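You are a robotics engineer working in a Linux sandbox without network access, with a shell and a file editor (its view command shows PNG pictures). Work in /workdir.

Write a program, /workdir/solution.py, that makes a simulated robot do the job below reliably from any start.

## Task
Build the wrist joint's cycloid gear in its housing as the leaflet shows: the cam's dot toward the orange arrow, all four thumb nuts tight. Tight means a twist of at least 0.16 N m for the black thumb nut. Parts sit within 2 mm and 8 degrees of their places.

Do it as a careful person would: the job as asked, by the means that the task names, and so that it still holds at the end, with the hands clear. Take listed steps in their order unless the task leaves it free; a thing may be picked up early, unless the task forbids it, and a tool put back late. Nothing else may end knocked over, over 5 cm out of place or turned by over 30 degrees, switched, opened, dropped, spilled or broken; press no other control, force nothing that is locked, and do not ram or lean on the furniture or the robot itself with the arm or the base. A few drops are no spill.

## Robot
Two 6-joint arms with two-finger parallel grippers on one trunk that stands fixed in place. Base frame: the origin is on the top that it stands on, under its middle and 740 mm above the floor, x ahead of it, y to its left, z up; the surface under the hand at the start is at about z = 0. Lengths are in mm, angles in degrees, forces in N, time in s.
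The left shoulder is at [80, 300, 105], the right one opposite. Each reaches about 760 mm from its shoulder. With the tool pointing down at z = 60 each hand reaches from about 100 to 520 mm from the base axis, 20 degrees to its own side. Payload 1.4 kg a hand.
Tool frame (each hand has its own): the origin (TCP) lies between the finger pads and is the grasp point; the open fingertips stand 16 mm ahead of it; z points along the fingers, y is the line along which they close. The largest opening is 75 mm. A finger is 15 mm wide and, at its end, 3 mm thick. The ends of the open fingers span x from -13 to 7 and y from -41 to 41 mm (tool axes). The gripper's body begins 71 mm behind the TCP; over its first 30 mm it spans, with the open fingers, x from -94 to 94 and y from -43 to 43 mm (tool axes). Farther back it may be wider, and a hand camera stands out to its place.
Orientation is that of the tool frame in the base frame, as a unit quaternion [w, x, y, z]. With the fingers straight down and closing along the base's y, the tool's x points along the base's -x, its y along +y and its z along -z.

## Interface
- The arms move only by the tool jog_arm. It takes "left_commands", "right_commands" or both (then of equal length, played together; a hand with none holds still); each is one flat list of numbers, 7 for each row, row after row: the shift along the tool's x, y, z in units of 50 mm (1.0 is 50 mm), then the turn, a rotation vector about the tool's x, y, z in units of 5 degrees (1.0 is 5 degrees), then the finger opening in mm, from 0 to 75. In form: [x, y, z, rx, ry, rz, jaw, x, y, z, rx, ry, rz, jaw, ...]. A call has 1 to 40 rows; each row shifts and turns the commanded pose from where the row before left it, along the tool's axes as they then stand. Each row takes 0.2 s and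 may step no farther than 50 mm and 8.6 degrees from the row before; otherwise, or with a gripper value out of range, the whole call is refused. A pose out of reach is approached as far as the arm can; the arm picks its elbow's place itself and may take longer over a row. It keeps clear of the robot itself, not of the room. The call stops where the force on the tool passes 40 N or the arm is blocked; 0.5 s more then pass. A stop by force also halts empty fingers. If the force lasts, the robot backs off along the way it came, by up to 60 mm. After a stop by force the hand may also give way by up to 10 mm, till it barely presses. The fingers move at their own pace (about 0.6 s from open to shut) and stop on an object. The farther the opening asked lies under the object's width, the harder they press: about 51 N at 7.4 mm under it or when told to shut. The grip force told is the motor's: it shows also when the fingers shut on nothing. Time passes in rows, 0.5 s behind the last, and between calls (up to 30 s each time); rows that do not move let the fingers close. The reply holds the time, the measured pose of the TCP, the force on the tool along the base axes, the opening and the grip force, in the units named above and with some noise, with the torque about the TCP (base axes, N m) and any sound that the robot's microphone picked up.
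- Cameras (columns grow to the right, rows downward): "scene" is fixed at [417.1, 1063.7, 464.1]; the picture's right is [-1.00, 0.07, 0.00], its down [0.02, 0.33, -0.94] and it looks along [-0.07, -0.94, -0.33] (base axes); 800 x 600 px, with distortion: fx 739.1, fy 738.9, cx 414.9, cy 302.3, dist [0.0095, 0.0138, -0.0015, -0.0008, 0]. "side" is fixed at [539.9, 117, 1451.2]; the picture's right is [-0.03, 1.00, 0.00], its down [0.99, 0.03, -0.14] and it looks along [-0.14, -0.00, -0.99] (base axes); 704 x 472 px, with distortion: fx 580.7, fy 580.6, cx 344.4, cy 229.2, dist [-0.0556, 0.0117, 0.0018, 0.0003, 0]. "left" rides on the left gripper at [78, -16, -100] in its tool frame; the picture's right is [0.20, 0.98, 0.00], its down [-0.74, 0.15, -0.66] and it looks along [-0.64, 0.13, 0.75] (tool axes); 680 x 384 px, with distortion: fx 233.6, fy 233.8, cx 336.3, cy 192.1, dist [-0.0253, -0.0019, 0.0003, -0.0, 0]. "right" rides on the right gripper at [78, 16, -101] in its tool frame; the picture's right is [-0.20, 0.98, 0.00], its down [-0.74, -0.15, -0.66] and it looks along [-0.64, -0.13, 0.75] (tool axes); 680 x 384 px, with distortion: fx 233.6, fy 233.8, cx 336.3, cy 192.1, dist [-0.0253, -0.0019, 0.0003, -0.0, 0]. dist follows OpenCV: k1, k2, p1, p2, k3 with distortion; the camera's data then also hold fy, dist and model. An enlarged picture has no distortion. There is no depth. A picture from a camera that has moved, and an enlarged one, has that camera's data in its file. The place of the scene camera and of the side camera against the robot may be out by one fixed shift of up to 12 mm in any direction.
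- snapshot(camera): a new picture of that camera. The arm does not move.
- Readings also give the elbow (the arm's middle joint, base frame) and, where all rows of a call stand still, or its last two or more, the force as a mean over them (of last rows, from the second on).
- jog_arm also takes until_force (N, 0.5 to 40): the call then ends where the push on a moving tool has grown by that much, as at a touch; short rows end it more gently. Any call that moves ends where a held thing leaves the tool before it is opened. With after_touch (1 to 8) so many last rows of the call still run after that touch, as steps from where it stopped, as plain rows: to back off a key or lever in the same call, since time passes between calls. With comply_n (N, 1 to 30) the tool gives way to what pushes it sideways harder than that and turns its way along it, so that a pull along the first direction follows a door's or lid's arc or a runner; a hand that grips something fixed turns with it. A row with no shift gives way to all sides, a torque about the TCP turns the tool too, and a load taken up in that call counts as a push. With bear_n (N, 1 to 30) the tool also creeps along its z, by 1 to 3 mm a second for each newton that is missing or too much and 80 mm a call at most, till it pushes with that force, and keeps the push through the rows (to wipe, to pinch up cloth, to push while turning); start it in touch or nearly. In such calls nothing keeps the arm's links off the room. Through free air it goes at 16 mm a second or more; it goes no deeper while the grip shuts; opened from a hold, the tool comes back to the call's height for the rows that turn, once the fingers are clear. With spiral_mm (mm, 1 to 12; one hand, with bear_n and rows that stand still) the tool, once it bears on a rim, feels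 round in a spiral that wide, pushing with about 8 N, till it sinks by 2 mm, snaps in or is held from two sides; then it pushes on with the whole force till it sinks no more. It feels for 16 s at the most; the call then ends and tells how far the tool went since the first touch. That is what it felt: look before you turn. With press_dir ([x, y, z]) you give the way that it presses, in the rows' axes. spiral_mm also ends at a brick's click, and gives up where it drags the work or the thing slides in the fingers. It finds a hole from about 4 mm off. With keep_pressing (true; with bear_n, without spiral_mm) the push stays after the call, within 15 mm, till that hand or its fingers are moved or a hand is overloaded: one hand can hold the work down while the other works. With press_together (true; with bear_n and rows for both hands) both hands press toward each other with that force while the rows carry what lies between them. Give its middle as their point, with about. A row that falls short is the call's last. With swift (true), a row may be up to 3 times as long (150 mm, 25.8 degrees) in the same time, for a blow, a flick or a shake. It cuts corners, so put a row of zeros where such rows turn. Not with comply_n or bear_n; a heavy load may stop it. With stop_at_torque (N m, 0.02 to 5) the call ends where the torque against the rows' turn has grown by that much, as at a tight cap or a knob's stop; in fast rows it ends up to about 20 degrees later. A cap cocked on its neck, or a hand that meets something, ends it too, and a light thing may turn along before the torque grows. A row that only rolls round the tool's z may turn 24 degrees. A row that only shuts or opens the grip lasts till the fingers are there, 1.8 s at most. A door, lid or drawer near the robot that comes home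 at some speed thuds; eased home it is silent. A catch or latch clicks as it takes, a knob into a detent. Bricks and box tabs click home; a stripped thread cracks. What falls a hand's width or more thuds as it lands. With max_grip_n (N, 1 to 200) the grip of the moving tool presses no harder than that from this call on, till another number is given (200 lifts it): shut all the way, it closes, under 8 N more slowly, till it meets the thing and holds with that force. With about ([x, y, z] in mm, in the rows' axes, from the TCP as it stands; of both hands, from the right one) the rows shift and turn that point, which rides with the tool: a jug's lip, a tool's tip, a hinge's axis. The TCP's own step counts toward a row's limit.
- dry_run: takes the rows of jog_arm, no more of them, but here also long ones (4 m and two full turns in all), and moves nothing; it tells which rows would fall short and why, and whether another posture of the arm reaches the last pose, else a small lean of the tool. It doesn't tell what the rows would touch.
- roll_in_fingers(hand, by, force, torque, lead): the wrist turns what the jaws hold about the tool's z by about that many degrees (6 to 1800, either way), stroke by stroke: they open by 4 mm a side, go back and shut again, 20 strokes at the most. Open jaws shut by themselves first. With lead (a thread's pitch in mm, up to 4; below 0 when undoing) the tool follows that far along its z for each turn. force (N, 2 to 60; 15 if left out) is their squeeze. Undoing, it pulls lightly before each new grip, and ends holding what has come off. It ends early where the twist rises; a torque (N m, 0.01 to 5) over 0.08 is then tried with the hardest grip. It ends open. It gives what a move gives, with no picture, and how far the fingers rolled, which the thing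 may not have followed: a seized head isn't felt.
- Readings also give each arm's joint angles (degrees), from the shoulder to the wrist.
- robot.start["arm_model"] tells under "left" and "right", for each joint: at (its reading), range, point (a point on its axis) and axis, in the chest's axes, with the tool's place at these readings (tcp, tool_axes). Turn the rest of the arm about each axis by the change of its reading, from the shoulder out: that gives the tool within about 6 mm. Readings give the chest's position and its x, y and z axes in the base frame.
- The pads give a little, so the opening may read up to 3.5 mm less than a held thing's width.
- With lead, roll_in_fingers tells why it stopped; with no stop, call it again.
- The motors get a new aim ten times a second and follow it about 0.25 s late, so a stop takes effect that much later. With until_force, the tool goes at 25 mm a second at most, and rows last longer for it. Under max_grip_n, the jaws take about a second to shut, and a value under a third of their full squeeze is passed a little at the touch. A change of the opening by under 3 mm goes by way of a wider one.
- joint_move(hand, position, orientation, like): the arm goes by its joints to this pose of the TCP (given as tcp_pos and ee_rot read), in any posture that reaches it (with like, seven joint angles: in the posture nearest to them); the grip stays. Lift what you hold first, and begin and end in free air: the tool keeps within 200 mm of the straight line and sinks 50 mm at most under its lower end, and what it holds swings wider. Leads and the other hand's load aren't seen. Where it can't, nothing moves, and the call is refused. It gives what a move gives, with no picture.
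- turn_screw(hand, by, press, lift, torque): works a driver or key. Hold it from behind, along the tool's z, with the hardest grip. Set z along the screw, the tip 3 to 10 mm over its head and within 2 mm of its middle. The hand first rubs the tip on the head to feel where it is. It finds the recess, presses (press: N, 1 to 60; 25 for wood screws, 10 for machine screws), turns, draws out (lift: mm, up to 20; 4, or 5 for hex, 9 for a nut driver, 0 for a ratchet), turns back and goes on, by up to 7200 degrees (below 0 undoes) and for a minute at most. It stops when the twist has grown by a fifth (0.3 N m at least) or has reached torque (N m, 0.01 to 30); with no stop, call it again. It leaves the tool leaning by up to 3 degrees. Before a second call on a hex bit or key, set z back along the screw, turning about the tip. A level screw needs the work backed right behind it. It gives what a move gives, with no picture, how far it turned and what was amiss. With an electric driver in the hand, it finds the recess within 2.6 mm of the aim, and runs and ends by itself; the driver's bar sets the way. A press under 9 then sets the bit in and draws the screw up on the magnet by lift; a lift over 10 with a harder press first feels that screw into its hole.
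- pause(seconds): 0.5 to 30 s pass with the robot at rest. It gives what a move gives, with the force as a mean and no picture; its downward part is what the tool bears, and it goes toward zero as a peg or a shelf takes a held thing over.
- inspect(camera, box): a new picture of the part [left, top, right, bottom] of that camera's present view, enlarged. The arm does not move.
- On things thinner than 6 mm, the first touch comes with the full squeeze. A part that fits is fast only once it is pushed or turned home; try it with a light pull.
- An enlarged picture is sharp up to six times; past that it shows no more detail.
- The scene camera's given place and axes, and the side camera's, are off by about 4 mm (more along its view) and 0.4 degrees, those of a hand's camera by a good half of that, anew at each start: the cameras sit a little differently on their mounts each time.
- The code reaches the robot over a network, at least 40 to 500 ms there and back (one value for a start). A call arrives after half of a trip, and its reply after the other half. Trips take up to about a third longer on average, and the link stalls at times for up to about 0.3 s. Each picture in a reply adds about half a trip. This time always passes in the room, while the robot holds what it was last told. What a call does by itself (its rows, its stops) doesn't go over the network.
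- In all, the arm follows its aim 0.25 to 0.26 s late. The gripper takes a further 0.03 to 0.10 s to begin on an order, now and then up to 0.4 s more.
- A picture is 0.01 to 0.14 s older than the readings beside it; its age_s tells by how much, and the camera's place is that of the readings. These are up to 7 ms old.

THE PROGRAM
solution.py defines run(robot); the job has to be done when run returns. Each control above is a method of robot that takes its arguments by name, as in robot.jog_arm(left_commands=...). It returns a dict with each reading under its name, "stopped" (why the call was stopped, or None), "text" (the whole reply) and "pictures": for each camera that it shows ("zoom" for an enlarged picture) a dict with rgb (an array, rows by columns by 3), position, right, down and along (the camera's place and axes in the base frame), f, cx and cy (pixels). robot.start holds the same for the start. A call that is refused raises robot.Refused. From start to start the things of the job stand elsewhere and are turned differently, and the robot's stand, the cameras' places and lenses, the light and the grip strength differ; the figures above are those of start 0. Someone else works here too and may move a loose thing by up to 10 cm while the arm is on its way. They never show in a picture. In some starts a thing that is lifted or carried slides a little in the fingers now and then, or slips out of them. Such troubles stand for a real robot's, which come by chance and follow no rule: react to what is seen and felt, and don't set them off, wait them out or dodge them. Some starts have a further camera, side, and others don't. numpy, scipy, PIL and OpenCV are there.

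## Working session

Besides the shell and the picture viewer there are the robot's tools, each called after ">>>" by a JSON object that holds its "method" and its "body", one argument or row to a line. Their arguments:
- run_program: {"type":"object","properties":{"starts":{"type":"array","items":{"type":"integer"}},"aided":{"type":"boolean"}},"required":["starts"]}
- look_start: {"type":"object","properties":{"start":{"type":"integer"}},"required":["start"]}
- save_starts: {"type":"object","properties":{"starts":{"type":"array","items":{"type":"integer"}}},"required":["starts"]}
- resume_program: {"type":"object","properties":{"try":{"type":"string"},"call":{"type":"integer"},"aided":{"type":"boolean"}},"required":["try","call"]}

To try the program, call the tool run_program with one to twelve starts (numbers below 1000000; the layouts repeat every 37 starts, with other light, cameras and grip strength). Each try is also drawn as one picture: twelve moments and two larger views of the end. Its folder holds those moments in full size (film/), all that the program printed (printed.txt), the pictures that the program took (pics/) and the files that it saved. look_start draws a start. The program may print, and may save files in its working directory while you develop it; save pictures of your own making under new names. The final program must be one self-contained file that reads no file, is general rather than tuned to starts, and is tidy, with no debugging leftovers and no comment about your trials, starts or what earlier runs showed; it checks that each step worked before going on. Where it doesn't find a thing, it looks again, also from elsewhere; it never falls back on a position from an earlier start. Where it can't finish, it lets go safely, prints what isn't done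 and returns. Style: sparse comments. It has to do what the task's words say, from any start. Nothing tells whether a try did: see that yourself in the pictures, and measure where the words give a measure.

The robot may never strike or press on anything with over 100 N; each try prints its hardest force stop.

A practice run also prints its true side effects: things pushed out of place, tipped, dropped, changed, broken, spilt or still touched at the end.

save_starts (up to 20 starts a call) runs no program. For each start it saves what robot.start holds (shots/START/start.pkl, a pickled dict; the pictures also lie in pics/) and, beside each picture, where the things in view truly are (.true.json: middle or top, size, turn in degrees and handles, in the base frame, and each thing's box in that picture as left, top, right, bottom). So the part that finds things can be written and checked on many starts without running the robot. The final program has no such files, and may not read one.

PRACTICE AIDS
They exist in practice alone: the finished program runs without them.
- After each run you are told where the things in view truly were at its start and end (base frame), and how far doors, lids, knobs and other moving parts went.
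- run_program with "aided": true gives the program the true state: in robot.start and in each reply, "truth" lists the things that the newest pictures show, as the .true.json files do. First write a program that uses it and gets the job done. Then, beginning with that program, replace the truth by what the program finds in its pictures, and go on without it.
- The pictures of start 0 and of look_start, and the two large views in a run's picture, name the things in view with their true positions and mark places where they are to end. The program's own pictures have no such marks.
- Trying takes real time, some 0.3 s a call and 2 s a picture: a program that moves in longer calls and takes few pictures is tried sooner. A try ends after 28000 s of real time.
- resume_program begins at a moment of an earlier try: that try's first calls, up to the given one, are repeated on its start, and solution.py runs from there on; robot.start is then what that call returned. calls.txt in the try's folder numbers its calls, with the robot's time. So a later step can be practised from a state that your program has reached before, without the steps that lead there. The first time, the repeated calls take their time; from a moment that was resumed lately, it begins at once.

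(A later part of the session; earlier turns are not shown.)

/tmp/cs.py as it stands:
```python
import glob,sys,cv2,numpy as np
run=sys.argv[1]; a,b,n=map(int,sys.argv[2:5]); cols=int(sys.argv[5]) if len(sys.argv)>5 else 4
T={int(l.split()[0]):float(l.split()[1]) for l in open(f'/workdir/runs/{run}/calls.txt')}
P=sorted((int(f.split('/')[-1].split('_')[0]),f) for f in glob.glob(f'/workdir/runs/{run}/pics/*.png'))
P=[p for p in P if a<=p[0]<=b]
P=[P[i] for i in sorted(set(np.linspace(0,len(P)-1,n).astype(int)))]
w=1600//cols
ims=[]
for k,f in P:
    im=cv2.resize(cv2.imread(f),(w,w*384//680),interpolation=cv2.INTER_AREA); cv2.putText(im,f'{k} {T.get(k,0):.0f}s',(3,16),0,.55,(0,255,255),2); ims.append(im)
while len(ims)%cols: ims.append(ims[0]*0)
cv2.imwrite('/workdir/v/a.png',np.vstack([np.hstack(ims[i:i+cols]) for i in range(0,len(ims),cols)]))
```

>>> {"method": "run_program", "body": {
  "starts": [1013,1014,1015,1016,1017,1018,1019,1020,1021,1022,1023,1024]
}}

```text
start 1013: the program ran to its end; ended at 2132 s after 1567 calls; force stops 0; side effects: none; picture: runs/038_start1013/film.png
truly, at the start (base frame, mm): eccentric cam middle [532.0, 204.0, 9.0], turned -179.0 degrees; bronze roller middle [569.0, 268.0, 8.0], turned 71.0 degrees; bronze roller middle [668.0, 309.0, 8.0], turned 151.0 degrees; bronze roller middle [353.0, 431.0, 8.0], turned -120.0 degrees; bronze roller middle [455.0, 105.0, 8.0], turned -3.0 degrees; bronze roller middle [229.0, 157.0, 8.0], turned -164.0 degrees; bronze roller middle [455.0, 180.0, 8.0], turned -71.0 degrees; bronze roller middle [309.0, 14.0, 8.0], turned 63.0 degrees; bronze roller middle [467.0, 235.0, 8.0], turned -24.0 degrees; cycloid disc middle [391.0, 338.0, 12.0], turned -161.0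 degrees; output flange middle [64.0, 69.0, 20.0], turned -57.0 degrees; ball bearing middle [169.0, 141.0, 5.0], turned 12.0 degrees; gear cover middle [223.0, -72.0, 11.0], turned -144.0 degrees; black thumb nut middle [280.0, -238.0, 8.0], turned -112.0 degrees; black thumb nut middle [354.0, 247.0, 8.0], turned 14.0 degrees; black thumb nut middle [282.0, -167.0, 8.0], turned 9.0 degrees
truly, at the end (base frame, mm): eccentric cam middle [356.0, 122.0, 65.0], turned -134.0 degrees; bronze roller middle [357.0, 160.0, 64.0], turned 58.0 degrees; bronze roller middle [321.0, 124.0, 64.0], turned -97.0 degrees; bronze roller middle [332.0, 149.0, 64.0], turned -156.0 degrees; bronze roller middle [332.0, 98.0, 64.0], turned 42.0 degrees; bronze roller middle [383.0, 98.0, 64.0], turned -161.0 degrees; bronze roller middle [383.0, 149.0, 64.0], turned -78.0 degrees; bronze roller middle [357.0, 88.0, 64.0], turned 87.0 degrees; bronze roller middle [393.0, 124.0, 64.0], turned -19.0 degrees; cycloid disc middle [357.0, 121.0, 68.0], turned 173.0 degrees; output flange middle [357.0, 124.0, 94.0], turned 19.0 degrees; ball bearing middle [357.0, 124.0, 90.0], turned 28.0 degrees; gear cover middle [357.0, 123.0, 97.0], turned -45.0 degrees; black thumb nut middle [428.0, 124.0, 101.0], turned -99.0 degrees; black thumb nut middle [357.0, 53.0, 101.0], turned 169.0 degrees; black thumb nut middle [357.0, 194.0, 101.0], turned 21.0 degrees
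Mishap: the left arm was stopped: stopped in row 2 (left hand): the held thing left the tool; the commanded pose is now the measured one.
Mishap: the left arm was stopped: out of reach.
Mishap: the right arm was stopped: out of reach.
Mishap: the left arm was stopped: out of reach.
Mishap: the left arm was stopped: stopped in row 8 (left hand): the held thing left the tool; the commanded pose is now the measured one.
The gear is built.

start 1014: the program ran to its end; ended at 1779 s after 1356 calls; force stops 1, the hardest at 40 N; side effects: none; picture: runs/038_start1014/film.png
truly, at the start (base frame, mm): eccentric cam middle [213.0, -93.0, 9.0], turned -139.0 degrees; bronze roller middle [360.0, 168.0, 8.0], turned -107.0 degrees; bronze roller middle [290.0, 312.0, 8.0], turned 165.0 degrees; bronze roller middle [308.0, 202.0, 8.0], turned -37.0 degrees; bronze roller middle [234.0, 189.0, 8.0], turned 56.0 degrees; bronze roller middle [112.0, 89.0, 8.0], turned -14.0 degrees; bronze roller middle [328.0, 247.0, 8.0], turned -137.0 degrees; bronze roller middle [214.0, 129.0, 8.0], turned 128.0 degrees; bronze roller middle [190.0, 71.0, 8.0], turned -146.0 degrees; cycloid disc middle [297.0, 385.0, 12.0], turned 139.0 degrees; output flange middle [338.0, -274.0, 20.0], turned 52.0 degrees; ball bearing middle [423.0, 178.0, 5.0], turned 8.0 degrees; gear cover middle [327.0, -137.0, 11.0], turned -15.0 degrees; black thumb nut middle [227.0, -15.0, 8.0], turned 47.0 degrees; black thumb nut middle [486.0, -164.0, 8.0], turned 115.0 degrees; black thumb nut middle [426.0, 75.0, 8.0], turned -56.0 degrees
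truly, at the end (base frame, mm): eccentric cam middle [315.0, 88.0, 65.0], turned -91.0 degrees; bronze roller middle [315.0, 54.0, 64.0], turned 83.0 degrees; bronze roller middle [289.0, 64.0, 64.0], turned 118.0 degrees; bronze roller middle [351.0, 90.0, 64.0], turned -55.0 degrees; bronze roller middle [315.0, 126.0, 64.0], turned 6.0 degrees; bronze roller middle [279.0, 90.0, 64.0], turned 16.0 degrees; bronze roller middle [290.0, 115.0, 64.0], turned -177.0 degrees; bronze roller middle [341.0, 64.0, 64.0], turned 168.0 degrees; bronze roller middle [341.0, 116.0, 64.0], turned -111.0 degrees; cycloid disc middle [315.0, 87.0, 68.0], turned 64.0 degrees; output flange middle [315.0, 90.0, 94.0], turned 115.0 degrees; ball bearing middle [315.0, 90.0, 90.0], turned -22.0 degrees; gear cover middle [314.0, 90.0, 97.0], turned 0.0 degrees; black thumb nut middle [265.0, 140.0, 101.0], turned 65.0 degrees; black thumb nut middle [365.0, 140.0, 101.0], turned 133.0 degrees; black thumb nut middle [365.0, 40.0, 101.0], turned 38.0 degrees
Mishap: the left arm was stopped: stopped in row 1 (left hand): the force on the tool passed its limit at 40 N (the readings are from after the stop); the commanded pose is now the measured one.
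The gear is built.

start 1015: the program ran to its end; ended at 1818 s after 1291 calls; force stops 0; side effects: none; picture: runs/038_start1015/film.png
truly, at the start (base frame, mm): eccentric cam middle [520.0, 226.0, 9.0], turned 66.0 degrees; bronze roller middle [470.0, 113.0, 8.0], turned 20.0 degrees; bronze roller middle [450.0, 213.0, 8.0], turned 162.0 degrees; bronze roller middle [243.0, 77.0, 8.0], turned 131.0 degrees; bronze roller middle [520.0, 144.0, 8.0], turned -30.0 degrees; bronze roller middle [591.0, 321.0, 8.0], turned -113.0 degrees; bronze roller middle [440.0, 360.0, 8.0], turned 131.0 degrees; bronze roller middle [349.0, 435.0, 8.0], turned -8.0 degrees; bronze roller middle [324.0, 372.0, 8.0], turned -98.0 degrees; cycloid disc middle [344.0, 292.0, 12.0], turned 76.0 degrees; output flange middle [204.0, 238.0, 20.0], turned 78.0 degrees; ball bearing middle [222.0, -197.0, 5.0], turned 10.0 degrees; gear cover middle [252.0, -71.0, 11.0], turned -138.0 degrees; black thumb nut middle [156.0, 152.0, 8.0], turned -70.0 degrees; black thumb nut middle [125.0, -29.0, 8.0], turned -94.0 degrees; black thumb nut middle [43.0, -141.0, 8.0], turned 159.0 degrees
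truly, at the end (base frame, mm): eccentric cam middle [356.0, 122.0, 65.0], turned -135.0 degrees; bronze roller middle [332.0, 98.0, 64.0], turned 14.0 degrees; bronze roller middle [382.0, 98.0, 64.0], turned 135.0 degrees; bronze roller middle [357.0, 88.0, 64.0], turned 156.0 degrees; bronze roller middle [393.0, 124.0, 64.0], turned -25.0 degrees; bronze roller middle [332.0, 149.0, 64.0], turned -138.0 degrees; bronze roller middle [357.0, 160.0, 64.0], turned 96.0 degrees; bronze roller middle [321.0, 124.0, 64.0], turned -85.0 degrees; bronze roller middle [383.0, 149.0, 64.0], turned -152.0 degrees; cycloid disc middle [356.0, 121.0, 68.0], turned 71.0 degrees; output flange middle [357.0, 124.0, 94.0], turned 19.0 degrees; ball bearing middle [357.0, 124.0, 90.0], turned -53.0 degrees; gear cover middle [357.0, 124.0, 97.0], turned -45.0 degrees; black thumb nut middle [357.0, 53.0, 101.0], turned -99.0 degrees; black thumb nut middle [357.0, 194.0, 101.0], turned -59.0 degrees; black thumb nut middle [286.0, 124.0, 101.0], turned -67.0 degrees
Mishap: the left arm was stopped: stopped in row 8 (left hand): the held thing left the tool; the commanded pose is now the measured one.
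The gear is built.

start 1016: the program ran to its end; ended at 1665 s after 1285 calls; force stops 0; side effects: none; picture: runs/038_start1016/film.png
truly, at the start (base frame, mm): eccentric cam middle [123.0, -34.0, 9.0], turned 144.0 degrees; bronze roller middle [328.0, 139.0, 8.0], turned 16.0 degrees; bronze roller middle [189.0, 103.0, 8.0], turned 48.0 degrees; bronze roller middle [248.0, 97.0, 8.0], turned 135.0 degrees; bronze roller middle [442.0, -88.0, 8.0], turned 86.0 degrees; bronze roller middle [251.0, 18.0, 8.0], turned 61.0 degrees; bronze roller middle [51.0, 121.0, 8.0], turned 30.0 degrees; bronze roller middle [209.0, -65.0, 8.0], turned -138.0 degrees; bronze roller middle [91.0, -127.0, 8.0], turned -31.0 degrees; cycloid disc middle [194.0, -188.0, 12.0], turned 34.0 degrees; output flange middle [483.0, -422.0, 20.0], turned -175.0 degrees; ball bearing middle [453.0, -505.0, 5.0], turned 17.0 degrees; gear cover middle [267.0, -319.0, 11.0], turned 164.0 degrees; black thumb nut middle [409.0, -364.0, 8.0], turned 124.0 degrees; black thumb nut middle [465.0, -193.0, 8.0], turned 114.0 degrees; black thumb nut middle [529.0, -190.0, 8.0], turned 69.0 degrees
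truly, at the end (base frame, mm): eccentric cam middle [373.0, -139.0, 65.0], turned -44.0 degrees; bronze roller middle [345.0, -112.0, 64.0], turned 0.0 degrees; bronze roller middle [335.0, -138.0, 64.0], turned 16.0 degrees; bronze roller middle [397.0, -112.0, 64.0], turned 91.0 degrees; bronze roller middle [371.0, -174.0, 64.0], turned 70.0 degrees; bronze roller middle [408.0, -138.0, 64.0], turned 10.0 degrees; bronze roller middle [346.0, -163.0, 64.0], turned -112.0 degrees; bronze roller middle [397.0, -164.0, 64.0], turned -173.0 degrees; bronze roller middle [371.0, -102.0, 64.0], turned -77.0 degrees; cycloid disc middle [373.0, -140.0, 68.0], turned 109.0 degrees; output flange middle [372.0, -138.0, 94.0], turned -148.0 degrees; ball bearing middle [371.0, -138.0, 90.0], turned 72.0 degrees; gear cover middle [372.0, -138.0, 97.0], turned -135.0 degrees; black thumb nut middle [371.0, -67.0, 101.0], turned 131.0 degrees; black thumb nut middle [442.0, -138.0, 101.0], turned 158.0 degrees; black thumb nut middle [301.0, -138.0, 101.0], turned 48.0 degrees
The gear is built.

start 1017: the program ran to its end; ended at 1849 s after 1427 calls; force stops 0; side effects: none; picture: runs/038_start1017/film.png
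truly, at the start (base frame, mm): eccentric cam middle [288.0, -176.0, 9.0], turned -165.0 degrees; bronze roller middle [506.0, -46.0, 8.0], turned -115.0 degrees; bronze roller middle [171.0, 59.0, 8.0], turned 145.0 degrees; bronze roller middle [325.0, -191.0, 8.0], turned -130.0 degrees; bronze roller middle [297.0, 283.0, 8.0], turned 161.0 degrees; bronze roller middle [79.0, 136.0, 8.0], turned -154.0 degrees; bronze roller middle [140.0, 90.0, 8.0], turned 40.0 degrees; bronze roller middle [318.0, 12.0, 8.0], turned -67.0 degrees; bronze roller middle [293.0, 100.0, 8.0], turned 88.0 degrees; cycloid disc middle [240.0, -96.0, 12.0], turned 15.0 degrees; output flange middle [678.0, -270.0, 20.0], turned 168.0 degrees; ball bearing middle [337.0, -301.0, 5.0], turned -158.0 degrees; gear cover middle [507.0, -193.0, 11.0], turned 53.0 degrees; black thumb nut middle [773.0, -135.0, 8.0], turned 138.0 degrees; black thumb nut middle [485.0, -371.0, 8.0], turned -73.0 degrees; black thumb nut middle [642.0, -420.0, 8.0], turned 68.0 degrees
truly, at the end (base frame, mm): eccentric cam middle [373.0, -69.0, 65.0], turned -45.0 degrees; bronze roller middle [407.0, -67.0, 64.0], turned -101.0 degrees; bronze roller middle [346.0, -42.0, 64.0], turned 111.0 degrees; bronze roller middle [397.0, -42.0, 64.0], turned -103.0 degrees; bronze roller middle [371.0, -103.0, 64.0], turned 107.0 degrees; bronze roller middle [346.0, -93.0, 64.0], turned 61.0 degrees; bronze roller middle [335.0, -67.0, 64.0], turned 4.0 degrees; bronze roller middle [397.0, -93.0, 64.0], turned -122.0 degrees; bronze roller middle [371.0, -31.0, 64.0], turned 33.0 degrees; cycloid disc middle [373.0, -70.0, 68.0], turned 58.0 degrees; output flange middle [371.0, -67.0, 94.0], turned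 -148.0 degrees; ball bearing middle [371.0, -67.0, 90.0], turned -113.0 degrees; gear cover middle [372.0, -67.0, 97.0], turned 45.0 degrees; black thumb nut middle [371.0, -138.0, 101.0], turned 108.0 degrees; black thumb nut middle [301.0, -67.0, 101.0], turned -46.0 degrees; black thumb nut middle [371.0, 4.0, 101.0], turned 84.0 degrees
The gear is built.

start 1018: the program ran to its end; ended at 2018 s after 1701 calls; force stops 0; side effects: none; picture: runs/038_start1018/film.png
truly, at the start (base frame, mm): eccentric cam middle [649.0, 100.0, 9.0], turned -58.0 degrees; bronze roller middle [505.0, 75.0, 8.0], turned -96.0 degrees; bronze roller middle [442.0, 178.0, 8.0], turned -169.0 degrees; bronze roller middle [216.0, 167.0, 8.0], turned 93.0 degrees; bronze roller middle [710.0, 145.0, 8.0], turned 109.0 degrees; bronze roller middle [280.0, 106.0, 8.0], turned -24.0 degrees; bronze roller middle [321.0, 131.0, 8.0], turned 152.0 degrees; bronze roller middle [614.0, 191.0, 8.0], turned 135.0 degrees; bronze roller middle [487.0, 157.0, 8.0], turned -70.0 degrees; cycloid disc middle [336.0, 294.0, 12.0], turned 124.0 degrees; output flange middle [124.0, -4.0, 20.0], turned 54.0 degrees; ball bearing middle [1.0, -168.0, 5.0], turned -136.0 degrees; gear cover middle [239.0, -124.0, 11.0], turned -35.0 degrees; black thumb nut middle [254.0, -379.0, 8.0], turned -76.0 degrees; black thumb nut middle [369.0, 164.0, 8.0], turned -170.0 degrees; black thumb nut middle [118.0, -242.0, 8.0], turned -2.0 degrees
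truly, at the end (base frame, mm): eccentric cam middle [356.0, 51.0, 65.0], turned -133.0 degrees; bronze roller middle [393.0, 53.0, 64.0], turned -82.0 degrees; bronze roller middle [382.0, 28.0, 64.0], turned 156.0 degrees; bronze roller middle [383.0, 78.0, 64.0], turned 88.0 degrees; bronze roller middle [332.0, 79.0, 64.0], turned 63.0 degrees; bronze roller middle [357.0, 17.0, 64.0], turned -49.0 degrees; bronze roller middle [332.0, 28.0, 64.0], turned 138.0 degrees; bronze roller middle [357.0, 89.0, 64.0], turned 130.0 degrees; bronze roller middle [321.0, 53.0, 64.0], turned -116.0 degrees; cycloid disc middle [356.0, 50.0, 68.0], turned 71.0 degrees; output flange middle [357.0, 53.0, 94.0], turned 70.0 degrees; ball bearing middle [358.0, 53.0, 90.0], turned 178.0 degrees; gear cover middle [358.0, 53.0, 97.0], turned 45.0 degrees; black thumb nut middle [286.0, 53.0, 101.0], turned -23.0 degrees; black thumb nut middle [357.0, 124.0, 101.0], turned -19.0 degrees; black thumb nut middle [428.0, 53.0, 101.0], turned 122.0 degrees
Mishap: the left arm cannot reach there.
The gear is built.

start 1019: the program ran to its end; ended at 1870 s after 1197 calls; force stops 0; side effects: none; picture: runs/038_start1019/film.png
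truly, at the start (base frame, mm): eccentric cam middle [238.0, 346.0, 9.0], turned 59.0 degrees; bronze roller middle [358.0, 212.0, 8.0], turned 148.0 degrees; bronze roller middle [292.0, 340.0, 8.0], turned -94.0 degrees; bronze roller middle [128.0, 467.0, 8.0], turned -16.0 degrees; bronze roller middle [81.0, 486.0, 8.0], turned 12.0 degrees; bronze roller middle [344.0, 304.0, 8.0], turned -41.0 degrees; bronze roller middle [294.0, 556.0, 8.0], turned -110.0 degrees; bronze roller middle [113.0, 427.0, 8.0], turned 79.0 degrees; cycloid disc middle [518.0, 509.0, 12.0], turned -149.0 degrees; output flange middle [180.0, 72.0, 20.0], turned 36.0 degrees; ball bearing middle [469.0, -121.0, 5.0], turned -25.0 degrees; gear cover middle [327.0, 25.0, 11.0], turned -89.0 degrees; black thumb nut middle [307.0, -99.0, 8.0], turned -108.0 degrees; black thumb nut middle [158.0, -205.0, 8.0], turned -170.0 degrees; black thumb nut middle [95.0, 68.0, 8.0], turned 26.0 degrees; black thumb nut middle [347.0, -181.0, 8.0], turned 128.0 degrees
truly, at the end (base frame, mm): 
Mishap: the left arm was stopped: stopped in row 9 (left hand): the held thing left the tool; the commanded pose is now the measured one.
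The gear is built.

start 1020: the program ran to its end; ended at 1915 s after 1424 calls; force stops 0; side effects: none; picture: runs/038_start1020/film.png
truly, at the start (base frame, mm): eccentric cam middle [261.0, 206.0, 9.0], turned -118.0 degrees; bronze roller middle [347.0, 5.0, 8.0], turned 57.0 degrees; bronze roller middle [273.0, 74.0, 8.0], turned 91.0 degrees; bronze roller middle [321.0, -37.0, 8.0], turned -69.0 degrees; bronze roller middle [265.0, -174.0, 8.0], turned 123.0 degrees; bronze roller middle [93.0, -29.0, 8.0], turned 72.0 degrees; bronze roller middle [498.0, -128.0, 8.0], turned 153.0 degrees; bronze roller middle [159.0, -3.0, 8.0], turned -102.0 degrees; bronze roller middle [309.0, 107.0, 8.0], turned -124.0 degrees; cycloid disc middle [238.0, -91.0, 12.0], turned 120.0 degrees; output flange middle [518.0, -547.0, 20.0], turned -132.0 degrees; ball bearing middle [458.0, -226.0, 5.0], turned -135.0 degrees; gear cover middle [541.0, -286.0, 11.0], turned -43.0 degrees; black thumb nut middle [289.0, -260.0, 8.0], turned 151.0 degrees; black thumb nut middle [770.0, -265.0, 8.0], turned 80.0 degrees; black thumb nut middle [577.0, -448.0, 8.0], turned 158.0 degrees
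truly, at the end (base frame, mm): eccentric cam middle [373.0, -140.0, 65.0], turned -44.0 degrees; bronze roller middle [372.0, -102.0, 64.0], turned 13.0 degrees; bronze roller middle [346.0, -113.0, 64.0], turned 66.0 degrees; bronze roller middle [397.0, -163.0, 64.0], turned -94.0 degrees; bronze roller middle [407.0, -138.0, 64.0], turned 158.0 degrees; bronze roller middle [371.0, -174.0, 64.0], turned 159.0 degrees; bronze roller middle [397.0, -112.0, 64.0], turned 148.0 degrees; bronze roller middle [336.0, -138.0, 64.0], turned -136.0 degrees; bronze roller middle [346.0, -163.0, 64.0], turned -159.0 degrees; cycloid disc middle [374.0, -141.0, 68.0], turned 109.0 degrees; output flange middle [372.0, -138.0, 94.0], turned -96.0 degrees; ball bearing middle [372.0, -138.0, 90.0], turned -120.0 degrees; gear cover middle [372.0, -137.0, 97.0], turned -45.0 degrees; black thumb nut middle [442.0, -138.0, 101.0], turned 126.0 degrees; black thumb nut middle [371.0, -209.0, 101.0], turned 55.0 degrees; black thumb nut middle [371.0, -67.0, 101.0], turned 163.0 degrees
The gear is built.

start 1021: the program ran to its end; ended at 2113 s after 1515 calls; force stops 0; side effects: none; picture: runs/038_start1021/film.png
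truly, at the start (base frame, mm): eccentric cam middle [161.0, 192.0, 9.0], turned 121.0 degrees; bronze roller middle [435.0, -209.0, 8.0], turned 55.0 degrees; bronze roller middle [188.0, 73.0, 8.0], turned -103.0 degrees; bronze roller middle [163.0, -32.0, 8.0], turned 35.0 degrees; bronze roller middle [225.0, -165.0, 8.0], turned 84.0 degrees; bronze roller middle [62.0, -115.0, 8.0], turned 81.0 degrees; bronze roller middle [330.0, -49.0, 8.0], turned 83.0 degrees; bronze roller middle [281.0, -62.0, 8.0], turned 138.0 degrees; bronze roller middle [287.0, -169.0, 8.0], turned 17.0 degrees; cycloid disc middle [261.0, 48.0, 12.0], turned 157.0 degrees; output flange middle [457.0, -91.0, 20.0], turned -164.0 degrees; ball bearing middle [231.0, -269.0, 5.0], turned -161.0 degrees; gear cover middle [516.0, -320.0, 11.0], turned -33.0 degrees; black thumb nut middle [691.0, -267.0, 8.0], turned -57.0 degrees; black thumb nut middle [401.0, -248.0, 8.0], turned -32.0 degrees; black thumb nut middle [404.0, -454.0, 8.0], turned -135.0 degrees
truly, at the end (base frame, mm): eccentric cam middle [373.0, -139.0, 65.0], turned -46.0 degrees; bronze roller middle [407.0, -138.0, 64.0], turned 70.0 degrees; bronze roller middle [345.0, -164.0, 64.0], turned -159.0 degrees; bronze roller middle [335.0, -138.0, 64.0], turned -1.0 degrees; bronze roller middle [346.0, -112.0, 64.0], turned 100.0 degrees; bronze roller middle [372.0, -174.0, 64.0], turned 86.0 degrees; bronze roller middle [397.0, -112.0, 64.0], turned -1.0 degrees; bronze roller middle [371.0, -102.0, 64.0], turned 92.0 degrees; bronze roller middle [397.0, -163.0, 64.0], turned -9.0 degrees; cycloid disc middle [373.0, -139.0, 68.0], turned -148.0 degrees; output flange middle [372.0, -138.0, 94.0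], turned -148.0 degrees; ball bearing middle [371.0, -138.0, 90.0], turned -117.0 degrees; gear cover middle [371.0, -137.0, 97.0], turned -45.0 degrees; black thumb nut middle [371.0, -67.0, 101.0], turned -43.0 degrees; black thumb nut middle [442.0, -138.0, 101.0], turned 81.0 degrees; black thumb nut middle [301.0, -138.0, 101.0], turned -118.0 degrees
Mishap: the right arm was stopped: out of reach.
The gear is built.

start 1022: the program ran to its end; ended at 2190 s after 1474 calls; force stops 0; side effects: none; picture: runs/038_start1022/film.png
truly, at the start (base frame, mm): eccentric cam middle [209.0, 88.0, 9.0], turned 134.0 degrees; bronze roller middle [378.0, 34.0, 8.0], turned 121.0 degrees; bronze roller middle [290.0, 84.0, 8.0], turned 97.0 degrees; bronze roller middle [253.0, -82.0, 8.0], turned -16.0 degrees; bronze roller middle [227.0, 234.0, 8.0], turned 56.0 degrees; bronze roller middle [220.0, -154.0, 8.0], turned -10.0 degrees; bronze roller middle [169.0, -89.0, 8.0], turned 84.0 degrees; bronze roller middle [373.0, 225.0, 8.0], turned -35.0 degrees; bronze roller middle [253.0, -17.0, 8.0], turned 112.0 degrees; cycloid disc middle [363.0, 300.0, 12.0], turned 149.0 degrees; output flange middle [440.0, -279.0, 20.0], turned -66.0 degrees; ball bearing middle [729.0, -313.0, 5.0], turned -87.0 degrees; gear cover middle [537.0, -180.0, 11.0], turned -36.0 degrees; black thumb nut middle [748.0, -158.0, 8.0], turned -161.0 degrees; black thumb nut middle [531.0, -422.0, 8.0], turned -58.0 degrees; black thumb nut middle [625.0, -255.0, 8.0], turned -17.0 degrees
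truly, at the end (base frame, mm): eccentric cam middle [373.0, -69.0, 65.0], turned -46.0 degrees; bronze roller middle [397.0, -93.0, 64.0], turned 96.0 degrees; bronze roller middle [371.0, -31.0, 64.0], turned 63.0 degrees; bronze roller middle [407.0, -67.0, 64.0], turned -21.0 degrees; bronze roller middle [371.0, -103.0, 64.0], turned -1.0 degrees; bronze roller middle [346.0, -42.0, 64.0], turned -15.0 degrees; bronze roller middle [335.0, -67.0, 64.0], turned 60.0 degrees; bronze roller middle [346.0, -93.0, 64.0], turned -51.0 degrees; bronze roller middle [397.0, -42.0, 64.0], turned 87.0 degrees; cycloid disc middle [373.0, -70.0, 68.0], turned 109.0 degrees; output flange middle [371.0, -67.0, 94.0], turned -45.0 degrees; ball bearing middle [371.0, -67.0, 90.0], turned -41.0 degrees; gear cover middle [371.0, -67.0, 97.0], turned -45.0 degrees; black thumb nut middle [371.0, -138.0, 101.0], turned -171.0 degrees; black thumb nut middle [371.0, 4.0, 101.0], turned -41.0 degrees; black thumb nut middle [442.0, -67.0, 101.0], turned -23.0 degrees
The gear is built.

start 1023: the program ran to its end; ended at 1885 s after 1308 calls; force stops 0; side effects: none; picture: runs/038_start1023/film.png
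truly, at the start (base frame, mm): eccentric cam middle [179.0, 132.0, 9.0], turned -21.0 degrees; bronze roller middle [465.0, 226.0, 8.0], turned 38.0 degrees; bronze roller middle [246.0, 219.0, 8.0], turned -129.0 degrees; bronze roller middle [438.0, 330.0, 8.0], turned 33.0 degrees; bronze roller middle [520.0, 356.0, 8.0], turned 147.0 degrees; bronze roller middle [390.0, 236.0, 8.0], turned 67.0 degrees; bronze roller middle [478.0, 147.0, 8.0], turned 130.0 degrees; bronze roller middle [433.0, 37.0, 8.0], turned -15.0 degrees; bronze roller middle [276.0, 417.0, 8.0], turned 111.0 degrees; cycloid disc middle [581.0, 261.0, 12.0], turned -48.0 degrees; output flange middle [157.0, 36.0, 20.0], turned -28.0 degrees; ball bearing middle [209.0, -170.0, 5.0], turned 120.0 degrees; gear cover middle [256.0, -50.0, 11.0], turned -137.0 degrees; black thumb nut middle [150.0, -204.0, 8.0], turned 110.0 degrees; black thumb nut middle [1.0, -88.0, 8.0], turned 147.0 degrees; black thumb nut middle [81.0, -132.0, 8.0], turned -164.0 degrees
truly, at the end (base frame, mm): eccentric cam middle [356.0, 122.0, 65.0], turned -135.0 degrees; bronze roller middle [383.0, 150.0, 64.0], turned 13.0 degrees; bronze roller middle [393.0, 124.0, 64.0], turned -123.0 degrees; bronze roller middle [357.0, 159.0, 64.0], turned 8.0 degrees; bronze roller middle [383.0, 98.0, 64.0], turned 44.0 degrees; bronze roller middle [357.0, 87.0, 64.0], turned 106.0 degrees; bronze roller middle [332.0, 98.0, 64.0], turned -30.0 degrees; cycloid disc middle [356.0, 123.0, 68.0], turned -83.0 degrees; output flange middle [357.0, 123.0, 94.0], turned 19.0 degrees; ball bearing middle [357.0, 124.0, 90.0], turned 156.0 degrees; gear cover middle [358.0, 124.0, 97.0], turned -45.0 degrees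; black thumb nut middle [428.0, 124.0, 101.0], turned -169.0 degrees; black thumb nut middle [286.0, 124.0, 101.0], turned -106.0 degrees; black thumb nut middle [357.0, 53.0, 101.0], turned -125.0 degrees; black thumb nut middle [357.0, 194.0, 101.0], turned -161.0 degrees
Mishap: no free way for the left arm.
The gear is built.

start 1024: the program ran to its end; ended at 1788 s after 1499 calls; force stops 0; side effects: none; picture: runs/038_start1024/film.png
truly, at the start (base frame, mm): eccentric cam middle [533.0, 309.0, 9.0], turned -7.0 degrees; bronze roller middle [618.0, 311.0, 8.0], turned 117.0 degrees; bronze roller middle [353.0, 235.0, 8.0], turned 45.0 degrees; bronze roller middle [592.0, 255.0, 8.0], turned 77.0 degrees; bronze roller middle [381.0, 366.0, 8.0], turned -53.0 degrees; bronze roller middle [459.0, 149.0, 8.0], turned 126.0 degrees; bronze roller middle [571.0, 206.0, 8.0], turned 22.0 degrees; bronze roller middle [428.0, 65.0, 8.0], turned -100.0 degrees; bronze roller middle [672.0, 168.0, 8.0], turned 42.0 degrees; cycloid disc middle [253.0, 229.0, 12.0], turned 112.0 degrees; output flange middle [478.0, 245.0, 20.0], turned 179.0 degrees; ball bearing middle [157.0, 200.0, 5.0], turned 16.0 degrees; gear cover middle [249.0, -5.0, 11.0], turned -147.0 degrees; black thumb nut middle [265.0, -152.0, 8.0], turned -169.0 degrees; black thumb nut middle [85.0, -127.0, 8.0], turned -174.0 degrees; black thumb nut middle [111.0, 105.0, 8.0], turned 59.0 degrees
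truly, at the end (base frame, mm): bronze roller middle [332.0, 149.0, 64.0], turned 82.0 degrees; bronze roller middle [357.0, 87.0, 64.0], turned -50.0 degrees; bronze roller middle [382.0, 150.0, 64.0], turned 52.0 degrees; bronze roller middle [393.0, 124.0, 64.0], turned -69.0 degrees; bronze roller middle [321.0, 124.0, 64.0], turned 112.0 degrees; bronze roller middle [382.0, 99.0, 64.0], turned -25.0 degrees; bronze roller middle [332.0, 98.0, 64.0], turned -114.0 degrees; bronze roller middle [357.0, 160.0, 64.0], turned 37.0 degrees; cycloid disc middle [356.0, 121.0, 68.0], turned 122.0 degrees; output flange middle [357.0, 123.0, 94.0], turned 173.0 degrees; ball bearing middle [357.0, 123.0, 90.0], turned -9.0 degrees; gear cover middle [357.0, 123.0, 97.0], turned -45.0 degrees; black thumb nut middle [428.0, 124.0, 101.0], turned -174.0 degrees; black thumb nut middle [286.0, 124.0, 101.0], turned -156.0 degrees; black thumb nut middle [357.0, 194.0, 101.0], turned 76.0 degrees; black thumb nut middle [357.0, 53.0, 101.0], turned -28.0 degrees
The gear is built.
```

```bash
cd /workdir && python3 /tmp/ends.py 038 && cp v/a.png v/ends.png && cat > /tmp/last.py <<'E'
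import glob,sys,json,cv2,numpy as np
tiles=[]
for d in sorted(glob.glob(f'/workdir/runs/{sys.argv[1]}_*')):
    P=[f for _,f in sorted((int(f.split('/')[-1].split('_')[0]),f) for f in glob.glob(d+'/pics/*.png'))]
    im=cv2.resize(cv2.imread(P[-2]),(533,301),interpolation=cv2.INTER_AREA)[::-1,::-1].copy()
    cv2.putText(im,d[-4:],(3,18),0,.65,(0,0,255),2); tiles.append(im)
while len(tiles)%3: tiles.append(tiles[0]*0)
cv2.imwrite('/workdir/v/last.png',np.vstack([np.hstack(tiles[i:i+3]) for i in range(0,len(tiles),3)]))
E
python3 /tmp/last.py 038; python3 /tmp/cs.py 038_start1019 330 1330 30 5; cp v/a.png v/s1019.png; grep -n joint_move runs/038_start1014/calls.txt
```

```text
273:273 342.0 s joint_move
```

View /workdir/v/ends.png

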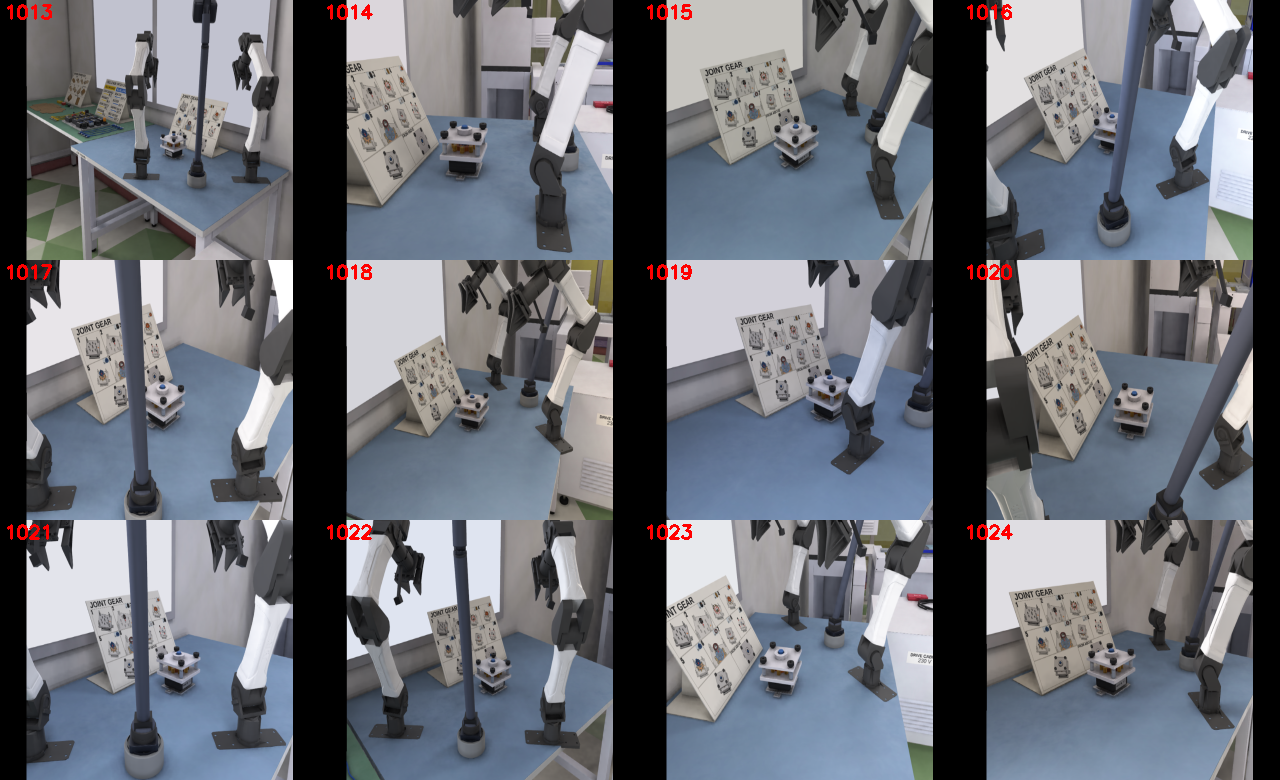

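View /workdir/v/last.png

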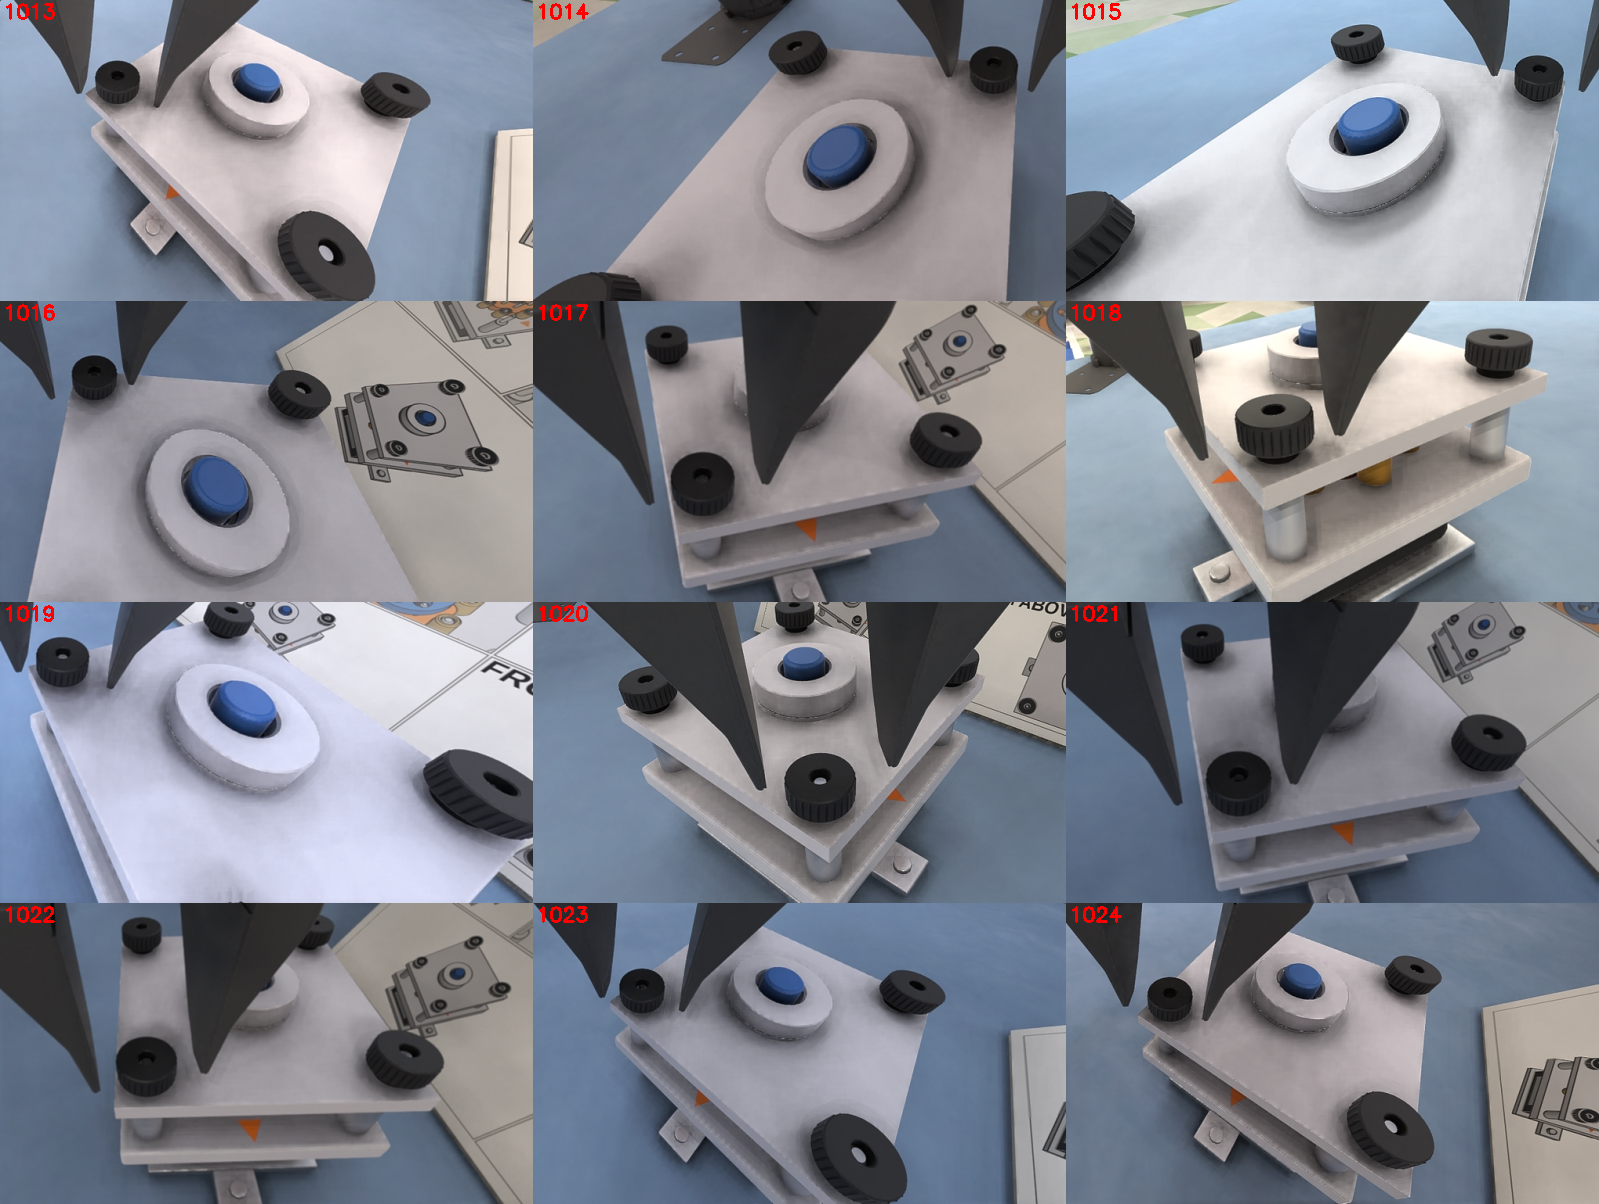

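View /workdir/v/s1019.png

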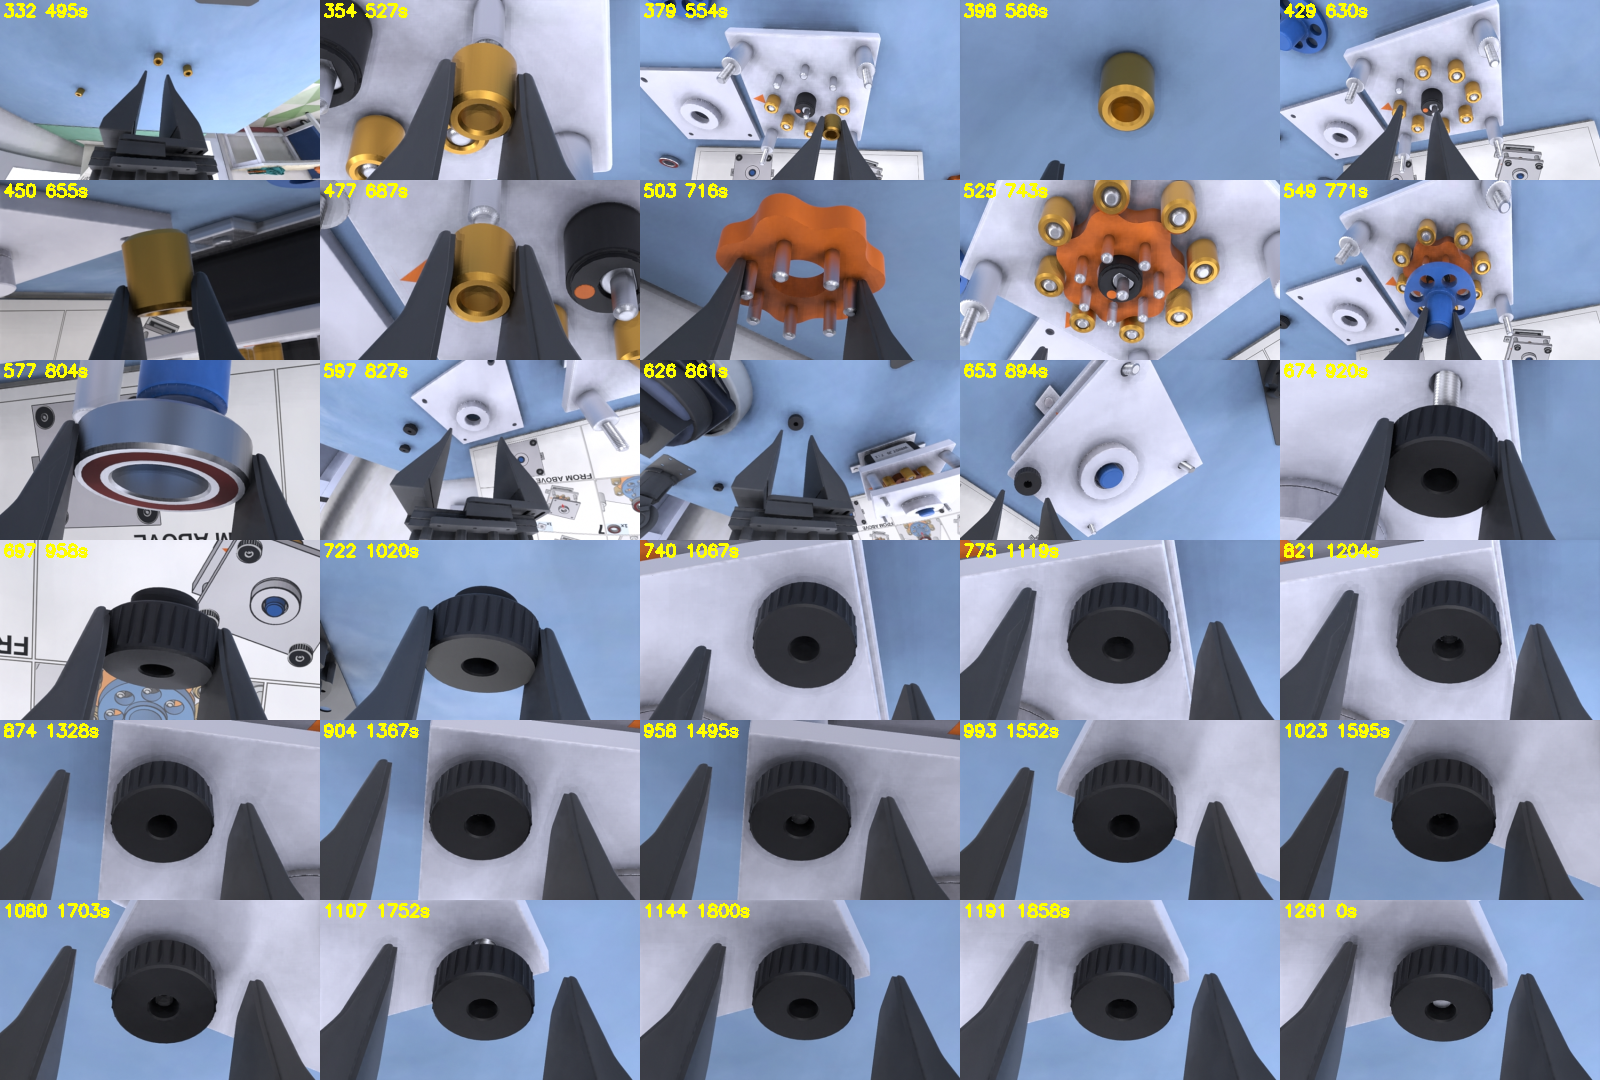

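```bash
cd /workdir && sed -n 258,280p runs/038_start1014/calls.txt | tr '\n' ';'; python3 - <<'E'
import glob,cv2,numpy as np
def pics(run):
    P=[f for n,f in sorted((int(f.split('/')[-1].split('_')[0]),f) for f in glob.glob(f'/workdir/runs/{run}/pics/*.png')) if n]
    C=[l.split() for l in open(f'/workdir/runs/{run}/calls.txt') if l.split()[-1] in('inspect','snapshot')]
    print(len(P),len(C)); return [(int(c[0]),float(c[1]),f) for c,f in zip(C,P)]
def tile(k,t,f,tag):
    im=cv2.resize(cv2.imread(f),(400,226),interpolation=cv2.INTER_AREA); cv2.putText(im,f'{tag} {k} {t:.0f}s',(3,16),0,.55,(0,255,255),2); return im
A=pics('038_start1014'); i=sum(p[0]<273 for p in A)
ims=[tile(*p,1014) for p in A[i-8:i+4]]
B=pics('038_start1023')
def orange(f):
    im=cv2.imread(f)[::4,::4].astype(int); return ((im[...,2]>1.7*im[...,1])&(im[...,2]>110)).mean()
j=max(k for k,p in enumerate(B) if orange(p[2])>.06)
ims+=[tile(*p,1023) for p in B[j-14:j+2:2]]
cv2.imwrite('/workdir/v/a.png',np.vstack([np.hstack(ims[k:k+4]) for k in range(0,20,4)]))
E
```

```text
258 321.1 s jog_arm;259 322.5 s jog_arm;260 324.2 s jog_arm;261 324.3 s inspect;262 324.7 s inspect;263 328.6 s jog_arm;264 328.8 s snapshot;265 329.1 s inspect;266 330.8 s jog_arm;267 332.1 s jog_arm;268 332.9 s jog_arm;269 333.7 s jog_arm;270 334.6 s jog_arm;271 340.2 s jog_arm;272 341.1 s jog_arm;273 342.0 s joint_move;274 343.0 s jog_arm;275 344.7 s jog_arm;276 349.3 s jog_arm;277 349.4 s snapshot;278 349.8 s inspect;279 350.1 s inspect;280 351.7 s jog_arm;396 396
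382 382
```

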